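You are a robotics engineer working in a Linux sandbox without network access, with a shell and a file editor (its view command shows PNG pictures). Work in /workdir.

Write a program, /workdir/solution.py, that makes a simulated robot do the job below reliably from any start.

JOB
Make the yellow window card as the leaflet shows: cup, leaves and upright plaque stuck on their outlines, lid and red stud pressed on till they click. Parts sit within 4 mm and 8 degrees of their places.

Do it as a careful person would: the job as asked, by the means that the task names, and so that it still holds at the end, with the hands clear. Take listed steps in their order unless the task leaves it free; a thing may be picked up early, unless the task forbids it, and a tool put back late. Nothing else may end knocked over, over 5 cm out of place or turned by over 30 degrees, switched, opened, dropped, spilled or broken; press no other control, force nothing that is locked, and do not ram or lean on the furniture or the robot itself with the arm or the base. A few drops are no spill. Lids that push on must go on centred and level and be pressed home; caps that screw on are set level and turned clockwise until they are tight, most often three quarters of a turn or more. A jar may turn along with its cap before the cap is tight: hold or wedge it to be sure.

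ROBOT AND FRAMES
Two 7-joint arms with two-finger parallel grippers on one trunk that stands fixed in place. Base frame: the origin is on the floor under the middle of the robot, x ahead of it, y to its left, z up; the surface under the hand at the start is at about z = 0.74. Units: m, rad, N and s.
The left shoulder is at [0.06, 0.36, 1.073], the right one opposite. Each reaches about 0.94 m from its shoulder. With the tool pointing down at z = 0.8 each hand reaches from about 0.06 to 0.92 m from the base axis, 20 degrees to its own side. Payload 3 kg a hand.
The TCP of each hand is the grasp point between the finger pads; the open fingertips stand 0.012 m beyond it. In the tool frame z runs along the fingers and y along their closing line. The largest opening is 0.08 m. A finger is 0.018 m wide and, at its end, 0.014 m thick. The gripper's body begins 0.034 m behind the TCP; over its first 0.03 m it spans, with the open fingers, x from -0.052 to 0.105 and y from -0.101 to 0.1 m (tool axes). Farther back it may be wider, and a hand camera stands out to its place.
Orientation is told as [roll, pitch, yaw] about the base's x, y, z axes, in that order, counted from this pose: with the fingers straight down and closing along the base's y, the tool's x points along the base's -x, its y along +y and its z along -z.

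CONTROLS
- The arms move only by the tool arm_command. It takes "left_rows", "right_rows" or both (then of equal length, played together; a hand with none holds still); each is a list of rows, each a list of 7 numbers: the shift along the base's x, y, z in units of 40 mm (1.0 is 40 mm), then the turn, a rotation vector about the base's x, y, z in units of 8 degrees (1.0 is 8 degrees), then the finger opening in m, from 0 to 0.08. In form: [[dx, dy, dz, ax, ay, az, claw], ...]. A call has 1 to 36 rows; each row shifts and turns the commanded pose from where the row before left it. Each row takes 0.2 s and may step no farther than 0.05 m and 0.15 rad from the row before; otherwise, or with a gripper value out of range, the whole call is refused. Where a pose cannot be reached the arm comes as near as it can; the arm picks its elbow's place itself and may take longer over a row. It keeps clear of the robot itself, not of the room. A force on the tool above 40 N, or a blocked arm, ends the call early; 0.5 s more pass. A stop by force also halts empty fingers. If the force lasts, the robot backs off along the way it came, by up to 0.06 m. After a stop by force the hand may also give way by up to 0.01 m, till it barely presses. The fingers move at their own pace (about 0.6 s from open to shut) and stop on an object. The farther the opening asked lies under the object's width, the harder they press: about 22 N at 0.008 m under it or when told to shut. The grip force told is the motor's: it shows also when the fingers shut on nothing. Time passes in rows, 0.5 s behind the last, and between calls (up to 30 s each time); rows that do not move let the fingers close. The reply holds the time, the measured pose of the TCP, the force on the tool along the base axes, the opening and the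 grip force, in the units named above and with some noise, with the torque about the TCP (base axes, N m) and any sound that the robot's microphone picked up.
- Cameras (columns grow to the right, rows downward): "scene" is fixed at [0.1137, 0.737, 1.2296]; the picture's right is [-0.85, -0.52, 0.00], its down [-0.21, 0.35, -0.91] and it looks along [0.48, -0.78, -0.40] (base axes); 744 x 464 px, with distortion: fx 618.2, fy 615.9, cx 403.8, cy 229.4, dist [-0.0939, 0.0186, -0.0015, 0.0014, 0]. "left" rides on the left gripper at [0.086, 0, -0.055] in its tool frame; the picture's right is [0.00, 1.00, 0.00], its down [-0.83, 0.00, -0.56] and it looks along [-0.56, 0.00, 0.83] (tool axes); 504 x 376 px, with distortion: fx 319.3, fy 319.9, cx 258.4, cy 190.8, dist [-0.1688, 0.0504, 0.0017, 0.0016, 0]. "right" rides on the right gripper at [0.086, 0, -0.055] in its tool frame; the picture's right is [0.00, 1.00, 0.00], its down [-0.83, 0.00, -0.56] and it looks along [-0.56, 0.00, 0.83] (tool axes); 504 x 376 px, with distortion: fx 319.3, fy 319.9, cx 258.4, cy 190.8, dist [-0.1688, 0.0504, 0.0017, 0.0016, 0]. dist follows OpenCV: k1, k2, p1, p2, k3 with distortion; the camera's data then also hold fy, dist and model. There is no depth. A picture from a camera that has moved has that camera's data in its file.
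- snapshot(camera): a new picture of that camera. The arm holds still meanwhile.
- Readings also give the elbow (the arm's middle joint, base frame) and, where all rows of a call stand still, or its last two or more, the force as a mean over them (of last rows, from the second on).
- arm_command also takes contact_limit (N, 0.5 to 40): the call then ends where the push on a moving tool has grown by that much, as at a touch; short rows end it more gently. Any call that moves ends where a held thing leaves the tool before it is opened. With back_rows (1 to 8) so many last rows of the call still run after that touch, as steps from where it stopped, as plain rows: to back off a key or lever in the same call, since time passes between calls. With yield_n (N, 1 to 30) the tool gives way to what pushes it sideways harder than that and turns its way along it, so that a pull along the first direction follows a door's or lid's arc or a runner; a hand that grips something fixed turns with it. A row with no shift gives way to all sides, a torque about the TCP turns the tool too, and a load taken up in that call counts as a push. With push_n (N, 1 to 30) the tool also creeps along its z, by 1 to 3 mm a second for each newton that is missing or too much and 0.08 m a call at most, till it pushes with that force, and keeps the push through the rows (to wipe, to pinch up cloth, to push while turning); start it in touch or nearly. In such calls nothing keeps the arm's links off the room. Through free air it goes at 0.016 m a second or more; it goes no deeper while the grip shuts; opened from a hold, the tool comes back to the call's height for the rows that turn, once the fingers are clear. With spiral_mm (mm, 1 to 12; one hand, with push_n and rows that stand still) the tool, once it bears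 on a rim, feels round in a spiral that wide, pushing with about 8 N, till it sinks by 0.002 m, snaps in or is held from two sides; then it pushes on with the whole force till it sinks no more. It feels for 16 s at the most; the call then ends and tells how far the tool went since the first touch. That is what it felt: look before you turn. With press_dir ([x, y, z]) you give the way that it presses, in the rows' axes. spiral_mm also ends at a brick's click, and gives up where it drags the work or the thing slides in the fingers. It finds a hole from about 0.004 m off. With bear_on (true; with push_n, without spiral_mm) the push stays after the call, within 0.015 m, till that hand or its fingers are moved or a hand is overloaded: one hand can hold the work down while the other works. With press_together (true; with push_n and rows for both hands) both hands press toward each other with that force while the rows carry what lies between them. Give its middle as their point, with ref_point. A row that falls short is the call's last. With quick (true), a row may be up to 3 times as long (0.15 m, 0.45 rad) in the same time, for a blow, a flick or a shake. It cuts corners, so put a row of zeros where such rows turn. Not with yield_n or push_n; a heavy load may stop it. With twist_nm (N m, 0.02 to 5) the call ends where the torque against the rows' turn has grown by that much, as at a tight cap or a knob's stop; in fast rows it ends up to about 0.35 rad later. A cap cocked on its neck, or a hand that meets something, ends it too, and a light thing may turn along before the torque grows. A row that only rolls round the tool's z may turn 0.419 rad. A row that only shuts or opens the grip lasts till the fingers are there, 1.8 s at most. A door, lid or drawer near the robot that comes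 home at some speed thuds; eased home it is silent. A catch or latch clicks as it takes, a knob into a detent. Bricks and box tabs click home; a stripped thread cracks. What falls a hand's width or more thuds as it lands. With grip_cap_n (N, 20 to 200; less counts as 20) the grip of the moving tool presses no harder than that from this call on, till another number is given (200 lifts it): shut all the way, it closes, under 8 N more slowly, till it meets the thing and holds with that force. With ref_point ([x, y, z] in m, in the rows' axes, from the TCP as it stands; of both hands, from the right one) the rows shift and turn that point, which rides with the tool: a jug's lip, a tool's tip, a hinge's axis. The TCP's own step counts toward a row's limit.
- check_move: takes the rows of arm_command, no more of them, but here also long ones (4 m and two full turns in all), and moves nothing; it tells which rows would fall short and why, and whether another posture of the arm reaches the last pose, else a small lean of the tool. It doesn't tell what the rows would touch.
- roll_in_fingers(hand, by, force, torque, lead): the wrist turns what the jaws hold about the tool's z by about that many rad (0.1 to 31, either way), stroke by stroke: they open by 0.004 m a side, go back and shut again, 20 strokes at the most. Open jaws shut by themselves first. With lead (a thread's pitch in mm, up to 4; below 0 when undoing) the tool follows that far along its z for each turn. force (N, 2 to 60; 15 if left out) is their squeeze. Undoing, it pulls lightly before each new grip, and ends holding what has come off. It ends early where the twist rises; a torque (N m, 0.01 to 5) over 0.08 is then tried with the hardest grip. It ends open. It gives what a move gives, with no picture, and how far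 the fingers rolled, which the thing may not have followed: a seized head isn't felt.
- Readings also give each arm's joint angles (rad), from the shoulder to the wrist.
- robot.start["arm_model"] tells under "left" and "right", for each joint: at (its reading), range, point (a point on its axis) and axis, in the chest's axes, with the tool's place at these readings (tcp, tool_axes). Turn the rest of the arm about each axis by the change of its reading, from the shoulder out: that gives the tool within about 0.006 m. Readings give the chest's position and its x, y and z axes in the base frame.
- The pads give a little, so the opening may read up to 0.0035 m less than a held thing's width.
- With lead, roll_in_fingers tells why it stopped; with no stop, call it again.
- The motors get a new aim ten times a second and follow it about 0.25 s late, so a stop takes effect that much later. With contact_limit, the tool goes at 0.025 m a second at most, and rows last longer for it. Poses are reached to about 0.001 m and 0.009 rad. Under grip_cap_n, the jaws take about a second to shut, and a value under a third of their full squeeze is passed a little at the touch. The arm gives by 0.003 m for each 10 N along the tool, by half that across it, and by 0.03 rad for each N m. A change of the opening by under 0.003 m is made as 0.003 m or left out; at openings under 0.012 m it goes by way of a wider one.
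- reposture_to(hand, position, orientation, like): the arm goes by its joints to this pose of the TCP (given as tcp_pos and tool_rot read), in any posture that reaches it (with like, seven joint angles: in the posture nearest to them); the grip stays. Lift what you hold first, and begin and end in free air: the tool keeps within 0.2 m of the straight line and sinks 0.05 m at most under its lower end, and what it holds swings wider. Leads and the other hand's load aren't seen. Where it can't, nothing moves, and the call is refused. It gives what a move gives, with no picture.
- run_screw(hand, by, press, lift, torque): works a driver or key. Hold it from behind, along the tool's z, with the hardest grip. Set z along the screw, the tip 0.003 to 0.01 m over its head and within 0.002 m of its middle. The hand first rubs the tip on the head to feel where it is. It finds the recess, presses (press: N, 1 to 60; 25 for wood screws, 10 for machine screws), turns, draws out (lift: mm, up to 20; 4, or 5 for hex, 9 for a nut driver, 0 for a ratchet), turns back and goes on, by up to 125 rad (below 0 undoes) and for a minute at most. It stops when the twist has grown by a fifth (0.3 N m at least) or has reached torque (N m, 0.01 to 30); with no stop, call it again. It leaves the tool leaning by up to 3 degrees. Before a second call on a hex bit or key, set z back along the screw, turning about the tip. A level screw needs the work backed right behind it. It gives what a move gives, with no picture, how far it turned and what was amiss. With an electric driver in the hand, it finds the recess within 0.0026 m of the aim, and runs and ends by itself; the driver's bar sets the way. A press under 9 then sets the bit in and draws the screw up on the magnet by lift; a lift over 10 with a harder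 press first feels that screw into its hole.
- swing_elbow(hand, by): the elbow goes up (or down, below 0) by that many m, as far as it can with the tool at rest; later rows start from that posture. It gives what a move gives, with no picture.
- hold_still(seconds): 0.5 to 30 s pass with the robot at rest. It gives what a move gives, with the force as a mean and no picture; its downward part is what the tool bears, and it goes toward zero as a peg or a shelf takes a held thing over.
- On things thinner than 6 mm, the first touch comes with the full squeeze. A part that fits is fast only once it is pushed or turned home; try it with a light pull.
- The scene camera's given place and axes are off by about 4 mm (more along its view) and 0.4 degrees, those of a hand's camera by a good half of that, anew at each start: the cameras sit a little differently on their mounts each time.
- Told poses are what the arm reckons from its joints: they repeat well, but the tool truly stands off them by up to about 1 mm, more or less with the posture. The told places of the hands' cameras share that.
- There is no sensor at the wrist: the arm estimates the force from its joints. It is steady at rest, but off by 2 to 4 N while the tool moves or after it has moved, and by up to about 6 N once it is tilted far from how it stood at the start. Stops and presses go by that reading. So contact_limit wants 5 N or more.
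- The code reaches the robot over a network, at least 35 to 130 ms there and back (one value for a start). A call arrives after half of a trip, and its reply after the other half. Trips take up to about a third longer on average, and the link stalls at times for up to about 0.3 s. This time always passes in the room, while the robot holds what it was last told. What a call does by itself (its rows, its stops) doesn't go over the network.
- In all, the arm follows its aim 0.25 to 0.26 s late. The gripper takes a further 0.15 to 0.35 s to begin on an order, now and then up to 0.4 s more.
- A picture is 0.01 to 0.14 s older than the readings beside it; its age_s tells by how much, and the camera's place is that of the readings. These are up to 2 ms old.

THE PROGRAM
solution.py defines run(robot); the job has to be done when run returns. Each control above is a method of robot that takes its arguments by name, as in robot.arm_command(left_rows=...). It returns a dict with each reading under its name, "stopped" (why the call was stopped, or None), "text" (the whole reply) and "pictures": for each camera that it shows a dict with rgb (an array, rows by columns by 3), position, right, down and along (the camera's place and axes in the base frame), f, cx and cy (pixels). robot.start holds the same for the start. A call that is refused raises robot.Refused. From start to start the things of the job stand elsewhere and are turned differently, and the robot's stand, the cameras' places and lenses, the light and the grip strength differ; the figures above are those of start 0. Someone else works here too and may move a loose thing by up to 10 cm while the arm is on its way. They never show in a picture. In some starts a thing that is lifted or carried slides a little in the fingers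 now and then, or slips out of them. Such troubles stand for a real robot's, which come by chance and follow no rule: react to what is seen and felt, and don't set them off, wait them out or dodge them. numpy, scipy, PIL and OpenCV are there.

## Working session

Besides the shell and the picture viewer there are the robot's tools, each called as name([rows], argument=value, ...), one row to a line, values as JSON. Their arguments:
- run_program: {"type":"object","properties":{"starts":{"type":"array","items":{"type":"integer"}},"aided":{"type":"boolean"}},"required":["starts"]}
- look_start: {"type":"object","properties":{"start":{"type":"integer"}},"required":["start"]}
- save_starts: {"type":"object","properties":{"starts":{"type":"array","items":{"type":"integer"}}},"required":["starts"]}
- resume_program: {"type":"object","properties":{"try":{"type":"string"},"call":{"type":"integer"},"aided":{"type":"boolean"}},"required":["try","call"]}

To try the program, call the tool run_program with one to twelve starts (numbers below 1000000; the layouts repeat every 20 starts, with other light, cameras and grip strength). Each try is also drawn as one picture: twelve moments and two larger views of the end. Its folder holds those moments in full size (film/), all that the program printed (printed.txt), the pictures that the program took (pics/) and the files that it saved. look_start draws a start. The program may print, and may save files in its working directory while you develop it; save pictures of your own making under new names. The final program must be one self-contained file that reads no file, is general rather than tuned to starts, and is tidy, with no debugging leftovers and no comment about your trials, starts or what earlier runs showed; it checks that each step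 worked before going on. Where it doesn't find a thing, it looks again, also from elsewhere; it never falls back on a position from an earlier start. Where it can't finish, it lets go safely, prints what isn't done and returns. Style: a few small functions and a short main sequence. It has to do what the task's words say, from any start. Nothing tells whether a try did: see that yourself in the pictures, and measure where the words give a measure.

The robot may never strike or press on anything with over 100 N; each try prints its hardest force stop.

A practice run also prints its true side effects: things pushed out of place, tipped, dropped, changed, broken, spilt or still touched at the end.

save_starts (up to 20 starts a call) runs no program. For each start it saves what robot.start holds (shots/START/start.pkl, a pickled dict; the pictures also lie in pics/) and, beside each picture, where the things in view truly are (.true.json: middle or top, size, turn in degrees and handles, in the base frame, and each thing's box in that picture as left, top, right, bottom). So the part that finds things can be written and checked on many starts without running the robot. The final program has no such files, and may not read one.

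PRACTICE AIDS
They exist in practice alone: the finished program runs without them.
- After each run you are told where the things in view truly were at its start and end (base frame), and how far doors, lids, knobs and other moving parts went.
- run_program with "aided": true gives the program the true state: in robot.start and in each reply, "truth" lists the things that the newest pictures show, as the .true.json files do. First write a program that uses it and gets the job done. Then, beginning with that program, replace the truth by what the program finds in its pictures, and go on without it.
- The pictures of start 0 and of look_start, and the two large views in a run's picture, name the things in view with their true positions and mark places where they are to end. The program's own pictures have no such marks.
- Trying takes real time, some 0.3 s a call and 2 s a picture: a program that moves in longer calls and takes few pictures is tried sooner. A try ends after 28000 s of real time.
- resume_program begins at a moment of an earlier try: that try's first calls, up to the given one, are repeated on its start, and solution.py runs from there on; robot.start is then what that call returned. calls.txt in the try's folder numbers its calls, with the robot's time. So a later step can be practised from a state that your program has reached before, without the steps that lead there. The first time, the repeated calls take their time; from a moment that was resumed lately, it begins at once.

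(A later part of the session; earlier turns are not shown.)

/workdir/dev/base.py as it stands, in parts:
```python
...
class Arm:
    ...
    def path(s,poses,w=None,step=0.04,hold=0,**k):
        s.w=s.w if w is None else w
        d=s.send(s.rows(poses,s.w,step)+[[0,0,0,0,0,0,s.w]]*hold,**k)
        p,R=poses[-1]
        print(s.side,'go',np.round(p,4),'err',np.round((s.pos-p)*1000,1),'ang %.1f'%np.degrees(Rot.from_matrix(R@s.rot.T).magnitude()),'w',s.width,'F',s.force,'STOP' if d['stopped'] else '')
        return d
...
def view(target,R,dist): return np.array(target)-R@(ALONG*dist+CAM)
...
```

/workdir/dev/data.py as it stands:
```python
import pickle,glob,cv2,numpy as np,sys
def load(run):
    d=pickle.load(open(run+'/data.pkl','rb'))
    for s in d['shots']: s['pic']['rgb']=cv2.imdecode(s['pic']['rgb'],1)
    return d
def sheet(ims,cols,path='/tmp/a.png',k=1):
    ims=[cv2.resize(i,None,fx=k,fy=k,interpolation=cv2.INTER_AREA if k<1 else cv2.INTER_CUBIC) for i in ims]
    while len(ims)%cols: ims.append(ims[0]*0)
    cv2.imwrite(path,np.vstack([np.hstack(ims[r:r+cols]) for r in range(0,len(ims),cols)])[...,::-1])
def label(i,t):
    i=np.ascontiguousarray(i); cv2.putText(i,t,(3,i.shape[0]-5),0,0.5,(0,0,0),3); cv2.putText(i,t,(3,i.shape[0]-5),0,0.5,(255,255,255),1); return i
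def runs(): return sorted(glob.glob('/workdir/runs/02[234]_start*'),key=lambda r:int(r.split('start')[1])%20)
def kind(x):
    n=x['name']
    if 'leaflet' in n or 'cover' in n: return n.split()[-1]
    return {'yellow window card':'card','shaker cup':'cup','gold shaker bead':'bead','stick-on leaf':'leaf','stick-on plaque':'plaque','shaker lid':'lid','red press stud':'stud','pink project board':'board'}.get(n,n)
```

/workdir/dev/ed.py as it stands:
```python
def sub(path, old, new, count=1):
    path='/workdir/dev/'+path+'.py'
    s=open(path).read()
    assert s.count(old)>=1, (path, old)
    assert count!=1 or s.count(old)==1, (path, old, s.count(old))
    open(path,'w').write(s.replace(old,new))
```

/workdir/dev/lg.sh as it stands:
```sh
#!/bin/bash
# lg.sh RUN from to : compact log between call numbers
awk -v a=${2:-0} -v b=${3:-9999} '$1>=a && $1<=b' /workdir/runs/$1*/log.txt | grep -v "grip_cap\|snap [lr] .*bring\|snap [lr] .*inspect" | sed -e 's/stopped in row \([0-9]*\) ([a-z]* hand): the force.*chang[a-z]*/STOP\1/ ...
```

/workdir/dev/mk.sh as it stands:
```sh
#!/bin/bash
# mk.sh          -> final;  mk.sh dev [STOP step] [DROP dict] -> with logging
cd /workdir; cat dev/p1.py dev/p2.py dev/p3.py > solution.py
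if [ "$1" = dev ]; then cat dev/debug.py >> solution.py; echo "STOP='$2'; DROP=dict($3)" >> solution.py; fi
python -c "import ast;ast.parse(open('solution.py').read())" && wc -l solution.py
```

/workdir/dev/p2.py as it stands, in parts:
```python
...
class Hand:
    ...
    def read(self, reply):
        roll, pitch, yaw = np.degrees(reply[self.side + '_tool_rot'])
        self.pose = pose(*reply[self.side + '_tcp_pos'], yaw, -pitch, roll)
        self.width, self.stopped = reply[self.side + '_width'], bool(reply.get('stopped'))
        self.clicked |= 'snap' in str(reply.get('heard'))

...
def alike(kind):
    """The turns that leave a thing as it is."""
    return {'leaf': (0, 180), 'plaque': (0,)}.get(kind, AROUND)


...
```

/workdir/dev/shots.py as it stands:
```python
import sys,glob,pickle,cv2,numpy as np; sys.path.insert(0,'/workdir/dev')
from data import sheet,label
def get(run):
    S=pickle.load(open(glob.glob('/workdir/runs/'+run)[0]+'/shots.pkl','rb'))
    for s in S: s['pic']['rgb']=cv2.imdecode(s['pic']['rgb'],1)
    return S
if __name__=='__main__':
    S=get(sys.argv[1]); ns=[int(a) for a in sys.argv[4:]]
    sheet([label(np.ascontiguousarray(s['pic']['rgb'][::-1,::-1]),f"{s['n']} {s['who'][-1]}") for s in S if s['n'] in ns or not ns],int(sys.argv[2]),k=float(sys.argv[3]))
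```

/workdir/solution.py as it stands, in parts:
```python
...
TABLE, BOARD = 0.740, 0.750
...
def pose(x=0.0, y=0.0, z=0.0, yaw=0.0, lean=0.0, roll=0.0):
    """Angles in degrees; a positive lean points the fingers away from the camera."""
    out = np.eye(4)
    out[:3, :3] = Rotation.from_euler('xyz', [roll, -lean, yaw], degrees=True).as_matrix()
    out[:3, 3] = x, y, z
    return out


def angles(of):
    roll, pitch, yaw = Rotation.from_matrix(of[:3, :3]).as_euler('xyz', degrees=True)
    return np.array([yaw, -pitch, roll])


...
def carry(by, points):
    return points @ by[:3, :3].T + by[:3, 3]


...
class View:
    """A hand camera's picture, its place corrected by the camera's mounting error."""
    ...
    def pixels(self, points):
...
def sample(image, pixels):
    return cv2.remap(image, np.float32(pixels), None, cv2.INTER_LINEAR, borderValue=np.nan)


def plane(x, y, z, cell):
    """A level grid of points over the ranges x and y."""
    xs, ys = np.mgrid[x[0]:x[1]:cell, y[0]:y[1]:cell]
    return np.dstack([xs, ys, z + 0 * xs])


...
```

```bash
cd /workdir; grep -h " DROP " runs/*/log.txt | python -c "
import sys,re,collections
c=collections.defaultdict(list)
for l in sys.stdin:
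    m=re.search(r'DROP (\w+) ([\d.]+).*tilt., (\d+)',l)
    if m: c[m[1]].append((float(m[2]),int(m[3])))
for k,v in c.items():
    print(k,len(v),'near pick:',[t for f,t in v if f<.1],'mid',[t for f,t in v if .1<=f<.8],'near place',[t for f,t in v if f>=.8])
"; echo; grep -n "left the\|leaves the\|slip" runs/0[34]*/log.txt | cut -c1-170 | head -40
```

```text
cup 16 near pick: [0, 0] mid [0, 2, 0, 1, 3] near place [0, 9, 0, 3, 1, 0, 0, 0, 3]
bead 24 near pick: [0, 0, 0, 0, 0] mid [10, 0, 2, 180, 0] near place [0, 2, 0, 90, 90, 0, 90, 0, 180, 0, 0, 0, 180, 1]
lid 14 near pick: [16, 0, 0, 0] mid [0, 6, 7, 3] near place [0, 6, 21, 24, 0, 22]
stud 15 near pick: [0] mid [0, 0, 0, 0] near place [0, 26, 0, 0, 0, 26, 0, 28, 0, 0]
leaf 11 near pick: [0, 180, 180, 180] mid [] near place [0, 0, 0, 0, 180, 0, 0]
plaque 2 near pick: [0] mid [] near place [0]

runs/036_start202/log.txt:179:228     r {} z 0.8222 w 0.0 F [1.2, 0.4, 0.6] stopped in row 6 (right hand): the held thing left the tool; 
runs/037_start206/log.txt:198:255     r {} z 0.8389 w 0.0 F [-0.9, 1.0, 0.2] stopped in row 9 (right hand): the held thing left the tool; 
runs/038_start209/log.txt:188:256     r {} z 0.8065 w 0.0 F [-1.2, 0.1, 1.9] stopped in row 3 (right hand): the held thing left the tool; 
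runs/038_start210/log.txt:72:95     l {} z 0.8412 w 0.0 F [0.0, -1.7, -0.3] stopped in row 8 (left hand): the held thing left the tool;  
runs/038_start210/log.txt:187:250     r {} z 0.826 w 0.0 F [-1.3, -0.3, -2.0] stopped in row 6 (right hand): the held thing left the tool; 
runs/038_start210/log.txt:220:291     r {} z 0.8204 w 0.0 F [-1.0, 0.8, -1.3] stopped in row 4 (right hand): the held thing left the tool; 
runs/038_start212/log.txt:124:159     r {} z 0.8114 w 0.0 F [-2.6, 2.4, 1.1] stopped in row 4 (right hand): the held thing left the tool; 
runs/039_start231/log.txt:114:146     r {} z 0.7985 w 0.0 F [-0.7, -0.3, -0.3] stopped in row 4 (right hand): the held thing left the tool; 
runs/039_start232/log.txt:214:276     r {} z 0.826 w 0.0 F [1.5, -0.6, -0.1] stopped in row 4 (right hand): the held thing left the tool; 
runs/039_start236/log.txt:69:89     l {} z 0.8296 w 0.0 F [0.7, 0.2, -0.2] stopped in row 4 (left hand): the held thing left the tool;  
runs/039_start236/log.txt:195:248     r {} z 0.7825 w 0.0 F [-1.7, 0.1, -0.4] stopped in row 5 (right hand): the held thing left the tool; thud
runs/041_start241/log.txt:103:135     l {} z 0.8057 w 0.0 F [0.9, -1.8, 0.8] stopped in row 4 (left hand): the held thing left the tool;  
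runs/041_start241/log.txt:309:416     r {} z 0.8071 w 0.0 F [1.2, -1.1, 1.4] stopped in row 23 (right hand): the held thing left the tool 
runs/041_start242/log.txt:110:143     l {} z 0.812 w 0.0 F [-0.9, -1.5, 0.3] stopped in row 6 (left hand): the held thing left the tool;  
runs/041_start255/log.txt:82:103     l {} z 0.81 w 0.0 F [-0.6, -0.2, -0.8] stopped in row 13 (left hand): the held thing left the tool; 
runs/042_start302/log.txt:106:135     l {} z 0.7809 w 0.0 F [-0.4, 1.0, 0.2] stopped in row 4 (left hand): the held thing left the tool;  
runs/042_start304/log.txt:146:198     r {} z 0.8097 w 0.0 F [1.5, 0.0, -1.0] stopped in row 17 (right hand): the held thing left the tool 
runs/042_start304/log.txt:163:220     r {} z 0.8002 w 0.0 F [0.1, 1.4, -1.0] stopped in row 4 (right hand): the held thing left the tool; 
```

```bash
cd /workdir; cat dev/ms.py; dev/lg.sh 042_start307 335 410 110 | head -30; grep -n "snap" runs/039_start236/log.txt | tail -22 | cut -c1-60 | tr '\n' ';'
```

```text
"""ms.py cols scale run:n run:n ... -> /tmp/a.png"""
import sys; sys.path.insert(0,'/workdir/dev')
from shots import get,sheet,label
import numpy as np
out=[]; cache={}
for a in sys.argv[3:]:
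    r,ns=a.split(':'); S=cache.setdefault(r,None) or get(r.replace('/','_start')+'*'); cache[r]=S
    for n in ns.split(','):
        s=min(S,key=lambda s:abs(s['n']-int(n)))
        out.append(label(np.ascontiguousarray(s['pic']['rgb'][::-1,::-1]),f"{r} {s['n']} {s['who'][-1]}"))
sheet(out,int(sys.argv[1]),k=float(sys.argv[2]))
335   snap r pick/grasp
337     r c8 z 0.7714 w 0.0273 F [1.7, 0.4, 1.9]  
339 grasp True right leaf [628.4 -134.7 759.7][89.9 0 0] grip [ 0. -0.  0.] 
344 DROP leaf 0.02 [627.0 -132.5 794.7][89.2 -0.1 -0.1] ([0.61, -0.132, 0.752], -92.0, 'tilt', 180)
346 check_hold False None [0.97, 1.0, 0.97] [0 0 -12.0][0 0 0] 
348 track_card True 0.79 [581.1 -27.8 752.0][-91.4 0.3 0] Terr[-1.9 0.3 2.0] yaw-91.0
348 inspect leaf 0 
350   snap r stick_on/pick
352   snap r pick/grasp
354     r c8 z 0.7711 w 0.0279 F [-0.7, -0.5, 3.0]  
356 grasp True right leaf [628.6 -204.5 759.8][90.1 0 0] grip [ 0. -0.  0.] 
358 check_hold True leaf [0.72, 0.81, 0.09] [-0.1 0.6 -12.3][0 -0.9 -0.1] Terr[-1.4 0.5 1.5] yaw-126.0
358 track_card True 0.65 [581.1 -27.6 751.9][-91.4 0.5 -0.1] Terr[-1.9 0.4 1.9] yaw-92.0
360 check_hold True leaf [0.66, 0.66, 0.06] [-0.2 1.2 -12.4][-0.1 -0.7 -0.1] Terr[-2.1 0 1.3] yaw-127.0 tilt1
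360 track_card True 0.51 [580.9 -27.4 751.9][-91.4 0.5 -0.1] Terr[-2.1 0.7 1.9] yaw-92.0
362     r c6 z 0.7663 w 0.0114 F [-0.6, 0.7, 4.0] STOP6 
368 track_card True 0.8 [581.2 -27.8 752.3][-91.4 0.5 -0.1] Terr[-1.8 0.2 2.3] yaw-92.0
368 inspect leaf 1.0 [-0.3 -0.7 0][-180.0 0.4 0.2]Terr[-1.8 0.5 1.2] yaw-126.0
371     r c6 z 0.7702 w 0 F [0.3, -0.7, 3.6] STOP7 
372     r {'push_n': 10} z 0.7699 w 0 F [0.2, -0.6, 9.4]  
375 track_card True 0.79 [581.2 -27.4 752.0][-91.4 0.5 -0.2] Terr[-1.8 0.6 2.0] yaw-92.0
375 inspect leaf 1.0 [-0.3 -0.7 0][-179.8 0.5 0.1]Terr[-1.8 0.9 1.0] yaw-126.0
375 === step second leaf
378   snap l locate/survey
380   snap l locate/survey
383   snap r locate/survey
385   snap r locate/survey
385 survey {'cup': 1, 'lid': 1, 'bead': 3, 'stud': 1, 'leaf': 1, 'plaque': 1} card [581.7 -29.2 751.3][-91.4 0
388   snap l locate/survey
390   snap l locate/survey
165:214   snap r pick/grasp;169:220   snap r stick_on/bring;172:222   snap r stick_on/bring;178:230   snap r sits/inspect;183:237   snap r sits/inspect;187:239   snap r stick_on/pick;188:241   snap r pick/grasp;192:247   snap r stick_on/bring;196:251   snap r stick_on/bring;198:253   snap r sits/inspect;201:256   snap l locate/survey;202:258   snap l locate/survey;203:261   snap r locate/survey;204:263   snap r locate/survey;206:266   snap l locate/survey;207:268   snap l locate/survey;208:271   snap r locate/survey;209:273   snap r locate/survey;211:276   snap l locate/survey;212:278   snap l locate/survey;213:281   snap r locate/survey;214:283   snap r locate/survey;
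```

```bash
cd /workdir; python dev/ms.py 3 1.0 042/307:344,383,385 039/236:251,261,263
```

```text
(no output)
```

View /tmp/a.png

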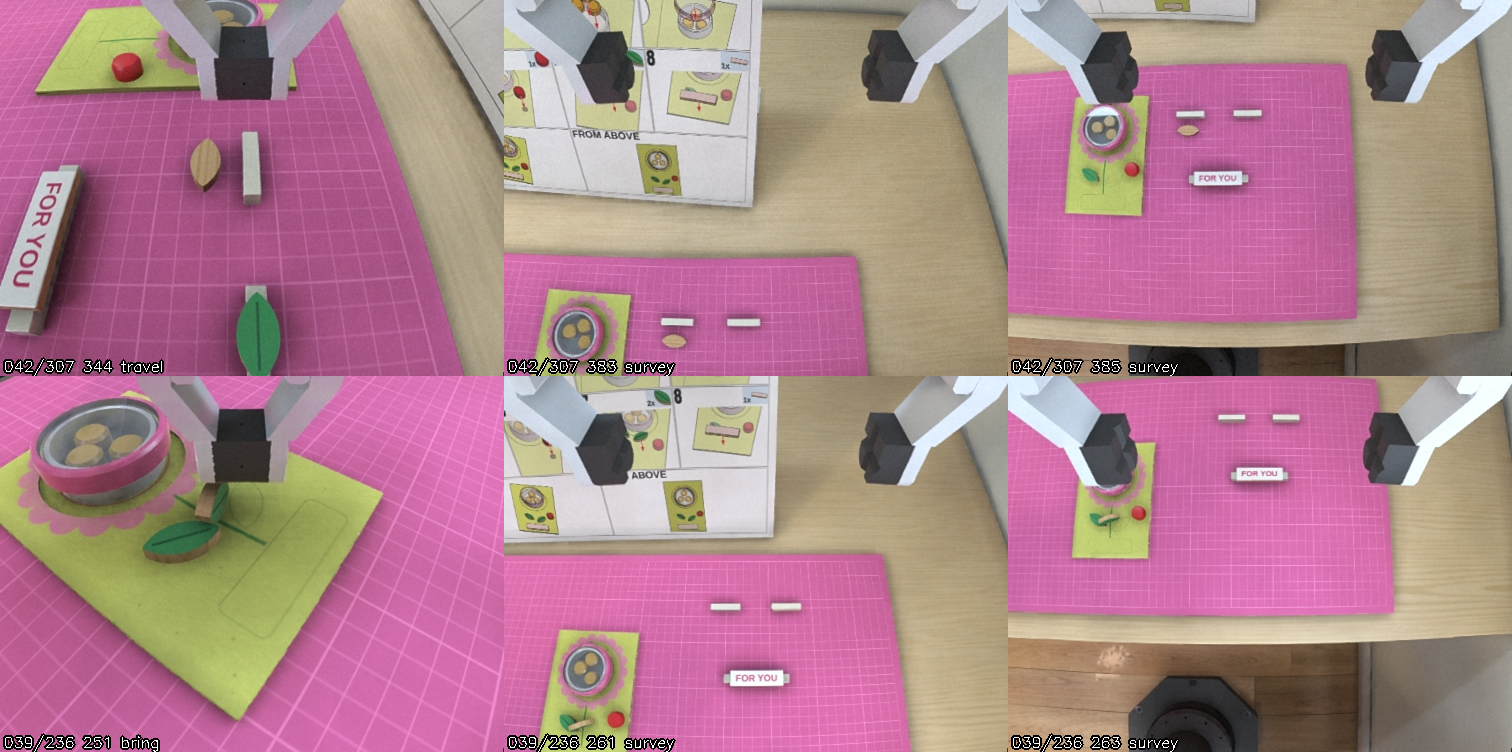

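```bash
cd /workdir; cat dev/fake.py; sed -n 1,30p dev/shots.py; cat > /tmp/e.py <<'EOF'
import sys; sys.path.insert(0,'dev')
from ed import sub
sub('p1','''        self.tone = {'warm': r - b, 'green': g - r, 'yellow': 2 * g - r - b,
''','''        self.tone = {'warm': r - b, 'green': g - r, 'yellow': 2 * g - r - b, 'wood': np.minimum(r - g, g - b),
''')
sub('p1','''def find_board(views):''','''def bare_wood(view, length, board):
    """The poses, with y along them, and the widths of the wooden shapes of that length on the board."""
    grid = plane(*board + [0.003, -0.003], BOARD + 0.007, 0.001)
    wood = np.uint8(sample(view.tone['wood'], view.pixels(grid)) > 0.025)
    wood = cv2.morphologyEx(wood, cv2.MORPH_OPEN, np.ones((3, 3)))
    for shape in cv2.findContours(wood, cv2.RETR_EXTERNAL, cv2.CHAIN_APPROX_NONE)[0]:
        points = grid[shape[:, 0, 1], shape[:, 0, 0]]
        x, y, _ = np.linalg.eigh(np.cov(points.T))[1][:, 1]
        turn = pose(yaw=np.degrees(np.arctan2(y, x)))
        low, high = np.percentile(carry(turn.T, points), [0, 100], axis=0)
        if abs(high[1] - low[1] - length + 0.002) < 0.007 and high[0] - low[0] < 0.02:
            yield turn @ pose(*(low + high)[:2] / 2, BOARD), high[0] - low[0]


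def find_board(views):''')
EOF
python /tmp/e.py; dev/mk.sh >/dev/null
cat > /tmp/bw.py <<'EOF'
import sys,glob,pickle; sys.path.insert(0,'/workdir/dev'); sys.path.insert(0,'/workdir')
from solution import *
from shots import get
import collections
from multiprocessing import Pool
def one(d):
    out=[]
    for s in get(d.split('/')[-1]):
        if s['who'][-1]!='survey' or s['board'] is None: continue
        v=View(s['pic'],s['mount'])
        T=[t for t in s['truth'] if 'stick-on' in t['name']]
        for L in (.027,.056):
            for p,w in bare_wood(v,L,s['board']):
                t=min(T,key=lambda t:np.linalg.norm(np.array(t['centre'][:2])-p[:2,3]),default=None)
                out.append((d[-12:],s['n'],L,np.round(p[:2,3]*1000).tolist(),round(w*1000),round(angles(p)[0]),t and (t['name'][9:],np.round((p[:2,3]-t['centre'][:2])*1000).tolist(),t['yaw'],t['tilt'])))
    return out
ds=[d for p in sys.argv[1:] for d in sorted(glob.glob('/workdir/runs/'+p))]
with Pool(4) as P:
    for o in P.map(one,ds):
        for x in o[:7]: print(*x)
EOF
python /tmp/bw.py '042*' '039*236'; nproc
```

```text
"""fake bench from a stored shot"""
import sys; sys.path.insert(0,'/workdir/dev')
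from shots import get
for f in ('p1','p2','p3'): exec(open(f'/workdir/dev/{f}.py').read())
np.set_printoptions(precision=1,suppress=True,linewidth=200)
NAMES={'cup':'shaker cup','bead':'gold shaker bead','leaf':'stick-on leaf','plaque':'stick-on plaque','lid':'shaker lid','stud':'red press stud'}
def fake(s):
    b=Bench.__new__(Bench); hs=[]
    for side in ('left','right'):
        h=Hand.__new__(Hand); h.side=side; h.sign=1 if side=='left' else -1; h.shoulder=np.array([0.06,0.36*h.sign,1.073]); h.home=h.pose=pose(.38,.35*h.sign,1); h.bumps=[]; h.kind=None; hs.append(h)
    b.left,b.right=b.hands=hs; b.board,b.card,b.card_kind,b.rails=s['board'],s['card'],s['card_kind'],[]
    b.things={k:[pose(*x['centre'][:2],x['centre'][2]-x['size'][2]/2,x['yaw']+90*(k=='plaque')) for x in s['truth'] if x['name']==n] for k,n in NAMES.items()}
    return b
import sys,glob,pickle,cv2,numpy as np; sys.path.insert(0,'/workdir/dev')
from data import sheet,label
def get(run):
    S=pickle.load(open(glob.glob('/workdir/runs/'+run)[0]+'/shots.pkl','rb'))
    for s in S: s['pic']['rgb']=cv2.imdecode(s['pic']['rgb'],1)
    return S
if __name__=='__main__':
    S=get(sys.argv[1]); ns=[int(a) for a in sys.argv[4:]]
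    sheet([label(np.ascontiguousarray(s['pic']['rgb'][::-1,::-1]),f"{s['n']} {s['who'][-1]}") for s in S if s['n'] in ns or not ns],int(sys.argv[2]),k=float(sys.argv[3]))
042_start300 32 0.027 [505.0, -82.0] 15 -178 ('plaque', [-95.0, 188.0], -90.0, 0)
042_start300 35 0.056 [670.0, 59.0] 2 90 ('leaf', [-11.0, 294.0], -90.0, 0)
042_start300 150 0.027 [650.0, -73.0] 18 -175 ('leaf', [-30.0, 162.0], -90.0, 0)
042_start300 152 0.027 [663.0, -92.0] 17 121 ('leaf', [-17.0, 143.0], -90.0, 0)
042_start300 152 0.027 [652.0, -73.0] 17 134 ('leaf', [-28.0, 162.0], -90.0, 0)
042_start300 309 0.027 [695.0, -31.0] 9 10 ('leaf', [15.0, 204.0], -90.0, 0)
042_start300 311 0.027 [670.0, -71.0] 6 116 ('leaf', [-10.0, 164.0], -90.0, 0)
042_start301 130 0.027 [584.0, 52.0] 4 110 ('leaf', [-96.0, 287.0], -90.0, 0)
042_start301 132 0.027 [585.0, 52.0] 6 105 ('leaf', [-95.0, 287.0], -90.0, 0)
042_start301 222 0.027 [569.0, 31.0] 5 100 ('leaf', [-111.0, 266.0], -90.0, 0)
042_start301 222 0.027 [549.0, 15.0] 5 157 ('leaf', [-131.0, 250.0], -90.0, 0)
042_start301 227 0.027 [580.0, 12.0] 13 153 ('leaf', [-100.0, 247.0], -90.0, 0)
042_start302 30 0.027 [861.0, 365.0] 16 127 ('leaf', [31.0, 500.0], -90.0, 0)
042_start302 32 0.027 [767.0, 312.0] 16 122 ('leaf', [-63.0, 447.0], -90.0, 0)
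042_start302 32 0.027 [754.0, 190.0] 16 96 ('leaf', [-76.0, 325.0], -90.0, 0)
042_start302 181 0.027 [652.0, 57.0] 11 109 ('plaque', [-98.0, 227.0], -90.0, 0)
042_start304 109 0.027 [780.0, 1.0] 2 0 ('leaf', [50.0, 236.0], -90.0, 0)
042_start304 109 0.027 [712.0, 70.0] 2 90 ('leaf', [-18.0, 305.0], -90.0, 0)
042_start304 109 0.027 [716.0, -6.0] 5 104 ('leaf', [-14.0, 229.0], -90.0, 0)
042_start304 109 0.027 [682.0, 71.0] 2 90 ('leaf', [-48.0, 306.0], -90.0, 0)
042_start304 109 0.027 [655.0, 71.0] 2 90 ('leaf', [-75.0, 306.0], -90.0, 0)
042_start304 109 0.027 [605.0, 70.0] 2 -90 ('leaf', [-125.0, 305.0], -90.0, 0)
042_start304 111 0.027 [786.0, -13.0] 3 177 ('leaf', [56.0, 222.0], -90.0, 0)
042_start306 151 0.027 [748.0, -140.0] 11 164 ('leaf', [-32.0, 145.0], -90.0, 0)
042_start306 154 0.027 [745.0, -129.0] 10 170 ('leaf', [-35.0, 156.0], -90.0, 0)
042_start306 378 0.027 [606.0, -72.0] 12 91 ('leaf', [2.0, -52.0], -127.0, 0)
042_start306 383 0.027 [761.0, -278.0] 12 176 ('leaf', [-1.0, 1.0], -95.0, 180)
042_start306 383 0.027 [602.0, -78.0] 7 39 ('leaf', [-2.0, -58.0], -127.0, 0)
042_start306 385 0.027 [760.0, -278.0] 13 173 ('leaf', [-2.0, 1.0], -95.0, 180)
042_start306 385 0.027 [606.0, -73.0] 16 171 ('leaf', [2.0, -53.0], -127.0, 0)
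042_start307 32 0.027 [538.0, 441.0] 16 160 ('leaf', [-92.0, 576.0], -90.0, 0)
042_start307 37 0.027 [418.0, 92.0] 16 -166 ('plaque', [-132.0, 262.0], -90.0, 0)
042_start307 128 0.027 [432.0, 6.0] 16 160 ('plaque', [-118.0, 176.0], -90.0, 0)
042_start307 133 0.027 [432.0, 6.0] 16 -168 ('plaque', [-118.0, 176.0], -90.0, 0)
042_start307 174 0.027 [541.0, 149.0] 16 -140 ('leaf', [-89.0, 284.0], -90.0, 0)
042_start307 378 0.027 [617.0, -32.0] 14 26 ('leaf', [61.0, -21.0], -126.0, 0)
042_start307 380 0.027 [608.0, -129.0] 12 -173 ('leaf', [-2.0, 3.0], -92.0, 180)
039_start236 256 0.027 [648.0, 17.0] 2 90 ('leaf', [50.0, 35.0], -126.0, 0)
039_start236 256 0.027 [598.0, -40.0] 11 26 ('leaf', [1.0, -5.0], 113.0, 90)
039_start236 258 0.027 [793.0, -52.0] 15 -159 ('leaf', [196.0, -17.0], 113.0, 90)
039_start236 258 0.027 [600.0, -40.0] 9 25 ('leaf', [3.0, -5.0], 113.0, 90)
039_start236 258 0.056 [576.0, 16.0] 9 93 ('leaf', [-21.0, 34.0], -126.0, 0)
039_start236 261 0.027 [660.0, -26.0] 14 41 ('leaf', [63.0, -8.0], -126.0, 0)
039_start236 261 0.027 [598.0, -74.0] 9 37 ('leaf', [1.0, -39.0], 113.0, 90)
2
```

```bash
cd /workdir; cat > /tmp/bv.py <<'EOF'
import sys; sys.path.insert(0,'/workdir/dev'); sys.path.insert(0,'/workdir')
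from solution import *
from shots import get
rows=[]
for r,ns in (('039_start236',(256,261,263)),('042_start304',(318,320,323)),('042_start306',(378,383,385))):
    S=get(r); row=[]
    for n in ns:
        s=min([s for s in S if s['who'][-1]=='survey'],key=lambda s:abs(s['n']-n)); v=View(s['pic'],s['mount'])
        c=s['card'][:2,3]; g=plane((c[0]-.09,c[0]+.16),(c[1]-.06-.25*(r!='039_start236')*(n>=320 and n!=378),c[1]+.06-.25*(r!='039_start236')*(n>=320 and n!=378)),BOARD+.007,.001)[::-1,::-1]
        px=v.pixels(g); a=np.nan_to_num(sample(np.float32(s['pic']['rgb']),px)); t=np.nan_to_num(sample(v.tone['wood'],px)); w=np.nan_to_num(sample(v.colour['wood'],px))
        m=np.dstack([t>.025,t>.045,w>.5])*255
        row+=[a[:250,:120],m[:250,:120]]
    rows.append(np.hstack(row))
im=np.uint8(np.vstack(rows)); cv2.imwrite('/tmp/a.png',cv2.resize(im,None,fx=1.7,fy=1.7,interpolation=cv2.INTER_NEAREST)[...,::-1])
EOF
python /tmp/bv.py
```

```text
(no output)
```

View /tmp/a.png

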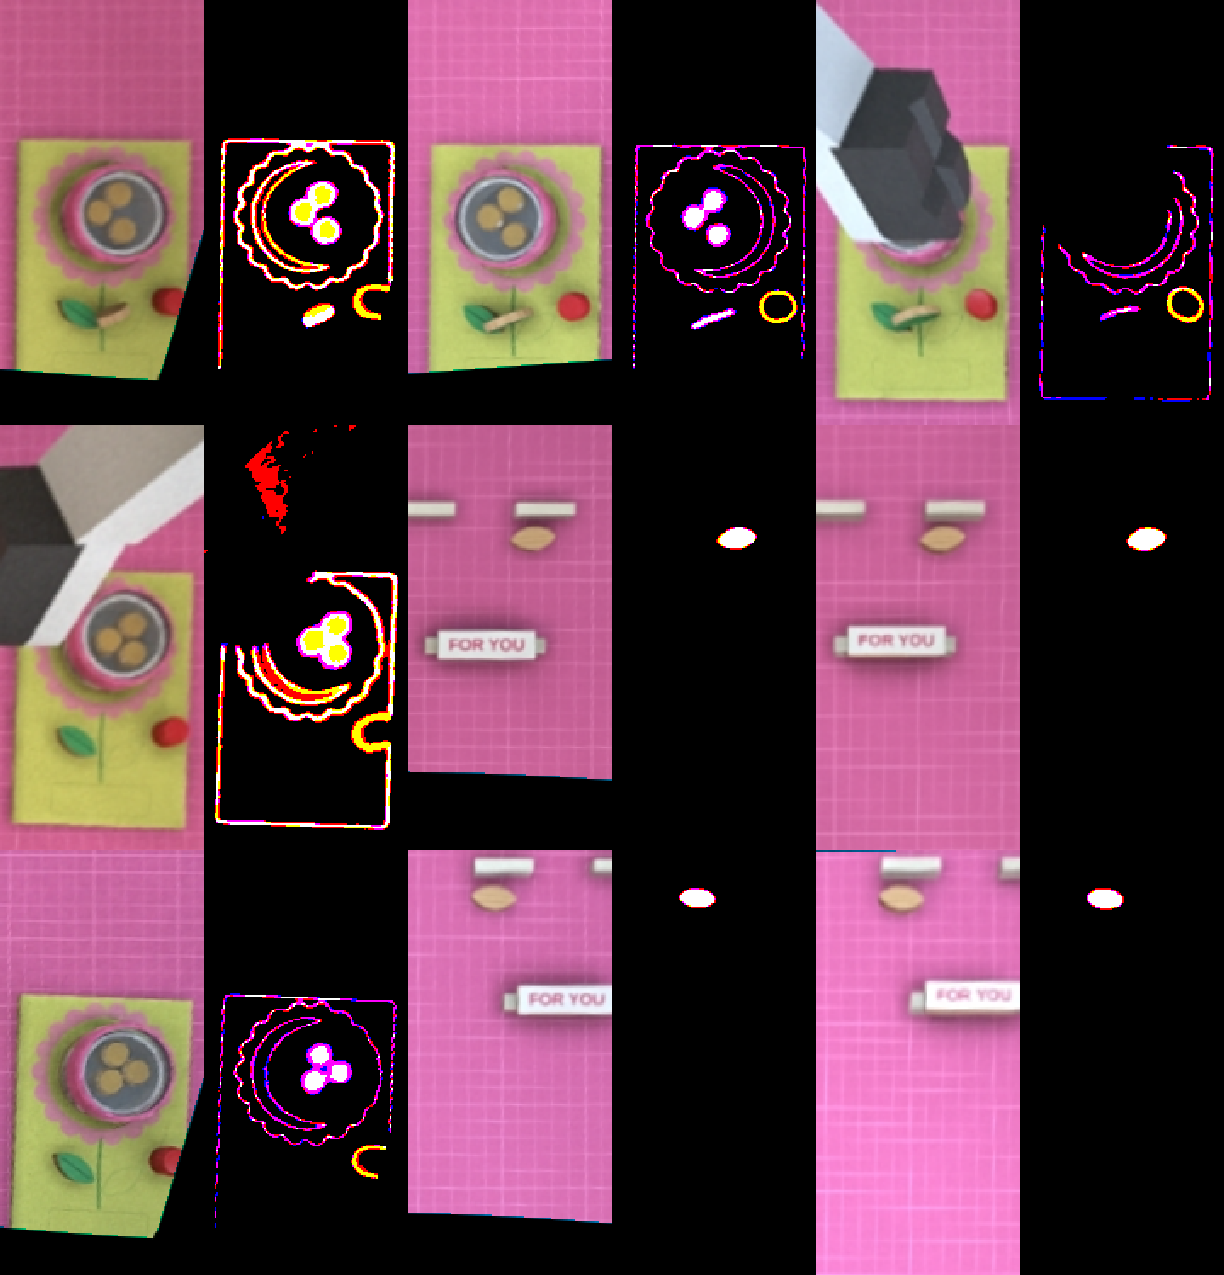

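```bash
cd /workdir; cat > /tmp/e.py <<'EOF'
import sys; sys.path.insert(0,'dev')
from ed import sub
s=open('dev/p1.py').read()
a=s.index('def bare_wood'); b=s.index('def find_board')
s=s[:a]+'''def bare_wood(view, length, board, but):
    """Poses (y along them) and widths of the wooden shapes of that length, leaving out some discs."""
    grid = plane(*board + [0.003, -0.003], BOARD + 0.007, 0.001)
    wood = sample(view.tone['wood'], view.pixels(grid)) > 0.025
    for middle, radius in but:
        wood &= np.linalg.norm(grid[..., :2] - middle[:2, 3], axis=2) > radius
    count, labels = cv2.connectedComponents(cv2.morphologyEx(np.uint8(wood), cv2.MORPH_OPEN, np.ones((3, 3))))
    for points in (grid[labels == label] for label in range(1, count)):
        x, y, _ = np.linalg.eigh(np.cov(points.T))[1][:, 1]
        turn = pose(yaw=np.degrees(np.arctan2(y, x)))
        width, long, _ = np.ptp(carry(turn.T, points), axis=0)
        if abs(long - length + 0.002) < 0.007 and width < 0.025 and len(points) > 2500 * length:
            yield pose(*points.mean(0)[:2], BOARD) @ turn, width


'''+s[b:]
open('dev/p1.py','w').write(s)
EOF
python /tmp/e.py; dev/mk.sh >/dev/null
sed -i "s/bare_wood(v,L,s\['board'\])/bare_wood(v,L,s['board'],[(s['card']@RING,.043),(s['card']@POST,.013)])/; s/ or s\['board'\] is None/ or s['card_kind']!='shut card'/; s/o\[:7\]/o[:14]/; s/Pool(4)/Pool(2)/" /tmp/bw.py; python /tmp/bw.py '042*' '039*236' '041*' '038*' | cut -c1-110
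```

```text
042_start300 309 0.027 [697.0, -34.0] 4 179 ('leaf', [17.0, 201.0], -90.0, 0)
042_start304 315 0.027 [640.0, 15.0] 3 89 None
042_start304 315 0.027 [693.0, 1.0] 8 6 None
042_start304 317 0.027 [548.0, 9.0] 12 164 None
042_start304 317 0.027 [579.0, 17.0] 3 89 None
042_start304 317 0.027 [666.0, -76.0] 4 111 None
042_start304 317 0.056 [563.0, -81.0] 16 81 None
042_start304 317 0.056 [623.0, 15.0] 3 88 None
042_start304 320 0.027 [713.0, -298.0] 13 -173 None
042_start304 322 0.027 [713.0, -299.0] 14 -171 None
042_start304 327 0.027 [550.0, -80.0] 10 69 None
042_start304 327 0.027 [576.0, -83.0] 3 89 None
042_start304 327 0.027 [616.0, 15.0] 2 90 None
042_start304 327 0.027 [693.0, -7.0] 5 175 None
042_start304 327 0.056 [638.0, -85.0] 3 88 None
042_start306 383 0.027 [761.0, -278.0] 11 176 ('leaf', [-1.0, 1.0], -95.0, 180)
042_start306 385 0.027 [760.0, -278.0] 13 175 ('leaf', [-2.0, 1.0], -95.0, 180)
042_start306 393 0.027 [761.0, -278.0] 12 177 ('leaf', [-1.0, 1.0], -95.0, 180)
042_start306 395 0.027 [761.0, -278.0] 13 180 ('leaf', [-1.0, 1.0], -95.0, 180)
042_start306 403 0.027 [761.0, -279.0] 12 174 ('leaf', [-1.0, -0.0], -95.0, 180)
042_start306 405 0.027 [761.0, -279.0] 12 175 ('leaf', [-1.0, -0.0], -95.0, 180)
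042_start307 380 0.027 [609.0, -130.0] 11 -174 ('leaf', [-1.0, 2.0], -92.0, 180)
042_start307 383 0.027 [609.0, -132.0] 11 179 ('leaf', [-1.0, -0.0], -92.0, 180)
042_start307 385 0.027 [608.0, -132.0] 11 177 ('leaf', [-2.0, -0.0], -92.0, 180)
042_start307 388 0.027 [609.0, -130.0] 11 175 ('leaf', [-1.0, 2.0], -92.0, 180)
042_start307 390 0.027 [609.0, -131.0] 11 -179 ('leaf', [-1.0, 1.0], -92.0, 180)
042_start307 393 0.027 [611.0, -132.0] 8 176 ('leaf', [1.0, 0.0], -92.0, 180)
042_start307 395 0.027 [609.0, -131.0] 11 177 ('leaf', [-1.0, 1.0], -92.0, 180)
042_start307 405 0.027 [609.0, -133.0] 11 176 ('leaf', [-1.0, -1.0], -92.0, 180)
039_start236 256 0.027 [598.0, -40.0] 11 24 ('leaf', [1.0, -5.0], 113.0, 90)
039_start236 256 0.027 [648.0, 17.0] 2 90 ('leaf', [50.0, 35.0], -126.0, 0)
039_start236 258 0.027 [600.0, -40.0] 9 25 ('leaf', [3.0, -5.0], 113.0, 90)
039_start236 258 0.027 [792.0, -53.0] 15 22 ('leaf', [195.0, -18.0], 113.0, 90)
039_start236 258 0.056 [574.0, 17.0] 9 93 ('leaf', [-23.0, 35.0], -126.0, 0)
039_start236 261 0.027 [596.0, -32.0] 5 21 ('leaf', [-1.0, 3.0], 113.0, 90)
039_start236 266 0.027 [699.0, -23.0] 5 175 ('leaf', [102.0, -5.0], -126.0, 0)
039_start236 268 0.027 [600.0, -39.0] 8 23 ('leaf', [3.0, -4.0], 113.0, 90)
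039_start236 268 0.027 [682.0, 15.0] 2 90 ('leaf', [85.0, 33.0], -126.0, 0)
039_start236 268 0.027 [699.0, -11.0] 5 172 ('leaf', [102.0, 7.0], -126.0, 0)
039_start236 268 0.056 [640.0, -83.0] 6 89 ('leaf', [43.0, -48.0], 113.0, 90)
039_start236 273 0.027 [599.0, -33.0] 4 17 ('leaf', [2.0, 2.0], 113.0, 90)
039_start236 278 0.027 [578.0, 20.0] 2 90 ('leaf', [-19.0, 38.0], -126.0, 0)
039_start236 278 0.027 [696.0, 12.0] 11 30 ('leaf', [99.0, 30.0], -126.0, 0)
041_start243 342 0.027 [609.0, -38.0] 13 29 ('leaf', [-1.0, 1.0], 139.0, 180)
041_start243 342 0.027 [701.0, -29.0] 3 -180 ('leaf', [91.0, 10.0], 139.0, 180)
041_start243 344 0.027 [609.0, -38.0] 13 30 ('leaf', [-1.0, 1.0], 139.0, 180)
041_start243 347 0.027 [608.0, -38.0] 13 34 ('leaf', [-2.0, 1.0], 139.0, 180)
041_start243 349 0.027 [608.0, -38.0] 14 31 ('leaf', [-2.0, 1.0], 139.0, 180)
041_start243 352 0.027 [610.0, -39.0] 13 26 ('leaf', [-0.0, -0.0], 139.0, 180)
041_start243 354 0.027 [609.0, -39.0] 13 34 ('leaf', [-1.0, -0.0], 139.0, 180)
041_start243 359 0.027 [609.0, -38.0] 13 35 ('leaf', [-1.0, 1.0], 139.0, 180)
041_start243 369 0.027 [609.0, -41.0] 12 47 ('leaf', [-1.0, -2.0], 139.0, 180)
```

```bash
cd /workdir; cat > /tmp/e.py <<'EOF'
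import sys; sys.path.insert(0,'dev')
from ed import sub
sub('p1','''def bare_wood(view, length, board, but):
    """Poses (y along them) and widths of the wooden shapes of that length, leaving out some discs."""
    grid = plane(*board + [0.003, -0.003], BOARD + 0.007, 0.001)
    wood = sample(view.tone['wood'], view.pixels(grid)) > 0.025
    for middle, radius in but:
        wood &= np.linalg.norm(grid[..., :2] - middle[:2, 3], axis=2) > radius
''','''def bare_wood(view, length, board, cup):
    """Poses (y along them) and widths of the wooden shapes of that length; red blurs into yellow alike."""
    grid = plane(*board + [0.003, -0.003], BOARD + 0.007, 0.001)
    pixels = view.pixels(grid)
    pink, red, yellow = (cv2.dilate(sample(view.colour[c], pixels), np.ones((7, 7))) > 0.5
                         for c in ('pink', 'red', 'yellow'))
    wood = (sample(view.tone['wood'], pixels) > 0.025) & ~((pink | red) & yellow)
    wood &= np.linalg.norm(grid[..., :2] - cup[:2, 3], axis=2) > 0.036
''')
EOF
python /tmp/e.py; dev/mk.sh >/dev/null
sed -i "s/\[(s\['card'\]@RING,.043),(s\['card'\]@POST,.013)\]/s['card']@RING/" /tmp/bw.py; python /tmp/bw.py '042*' '039*236' '041*' '038*' | cut -c1-110 | grep -v ", 180)"
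```

```text
042_start304 315 0.027 [611.0, -50.0] 7 21 None
042_start304 315 0.027 [689.0, -33.0] 6 8 None
042_start304 320 0.027 [713.0, -298.0] 13 -173 None
042_start304 322 0.027 [713.0, -299.0] 14 -171 None
042_start304 325 0.027 [658.0, 4.0] 6 76 None
042_start304 327 0.027 [623.0, -5.0] 7 -52 None
042_start304 330 0.027 [712.0, -297.0] 12 -173 None
042_start304 337 0.027 [681.0, 156.0] 3 -180 None
042_start304 337 0.027 [765.0, 116.0] 15 107 None
042_start304 340 0.027 [714.0, -298.0] 12 -175 None
042_start304 342 0.027 [713.0, -298.0] 13 -174 None
039_start236 256 0.027 [598.0, -40.0] 11 24 ('leaf', [1.0, -5.0], 113.0, 90)
039_start236 258 0.027 [600.0, -40.0] 9 25 ('leaf', [3.0, -5.0], 113.0, 90)
039_start236 258 0.027 [792.0, -53.0] 15 22 ('leaf', [195.0, -18.0], 113.0, 90)
039_start236 261 0.027 [596.0, -32.0] 5 21 ('leaf', [-1.0, 3.0], 113.0, 90)
039_start236 268 0.027 [600.0, -39.0] 8 23 ('leaf', [3.0, -4.0], 113.0, 90)
039_start236 273 0.027 [599.0, -33.0] 4 17 ('leaf', [2.0, 2.0], 113.0, 90)
039_start236 278 0.027 [661.0, 8.0] 6 -100 ('leaf', [64.0, 26.0], -126.0, 0)
039_start236 278 0.027 [772.0, 115.0] 9 123 ('leaf', [175.0, 133.0], -126.0, 0)
```

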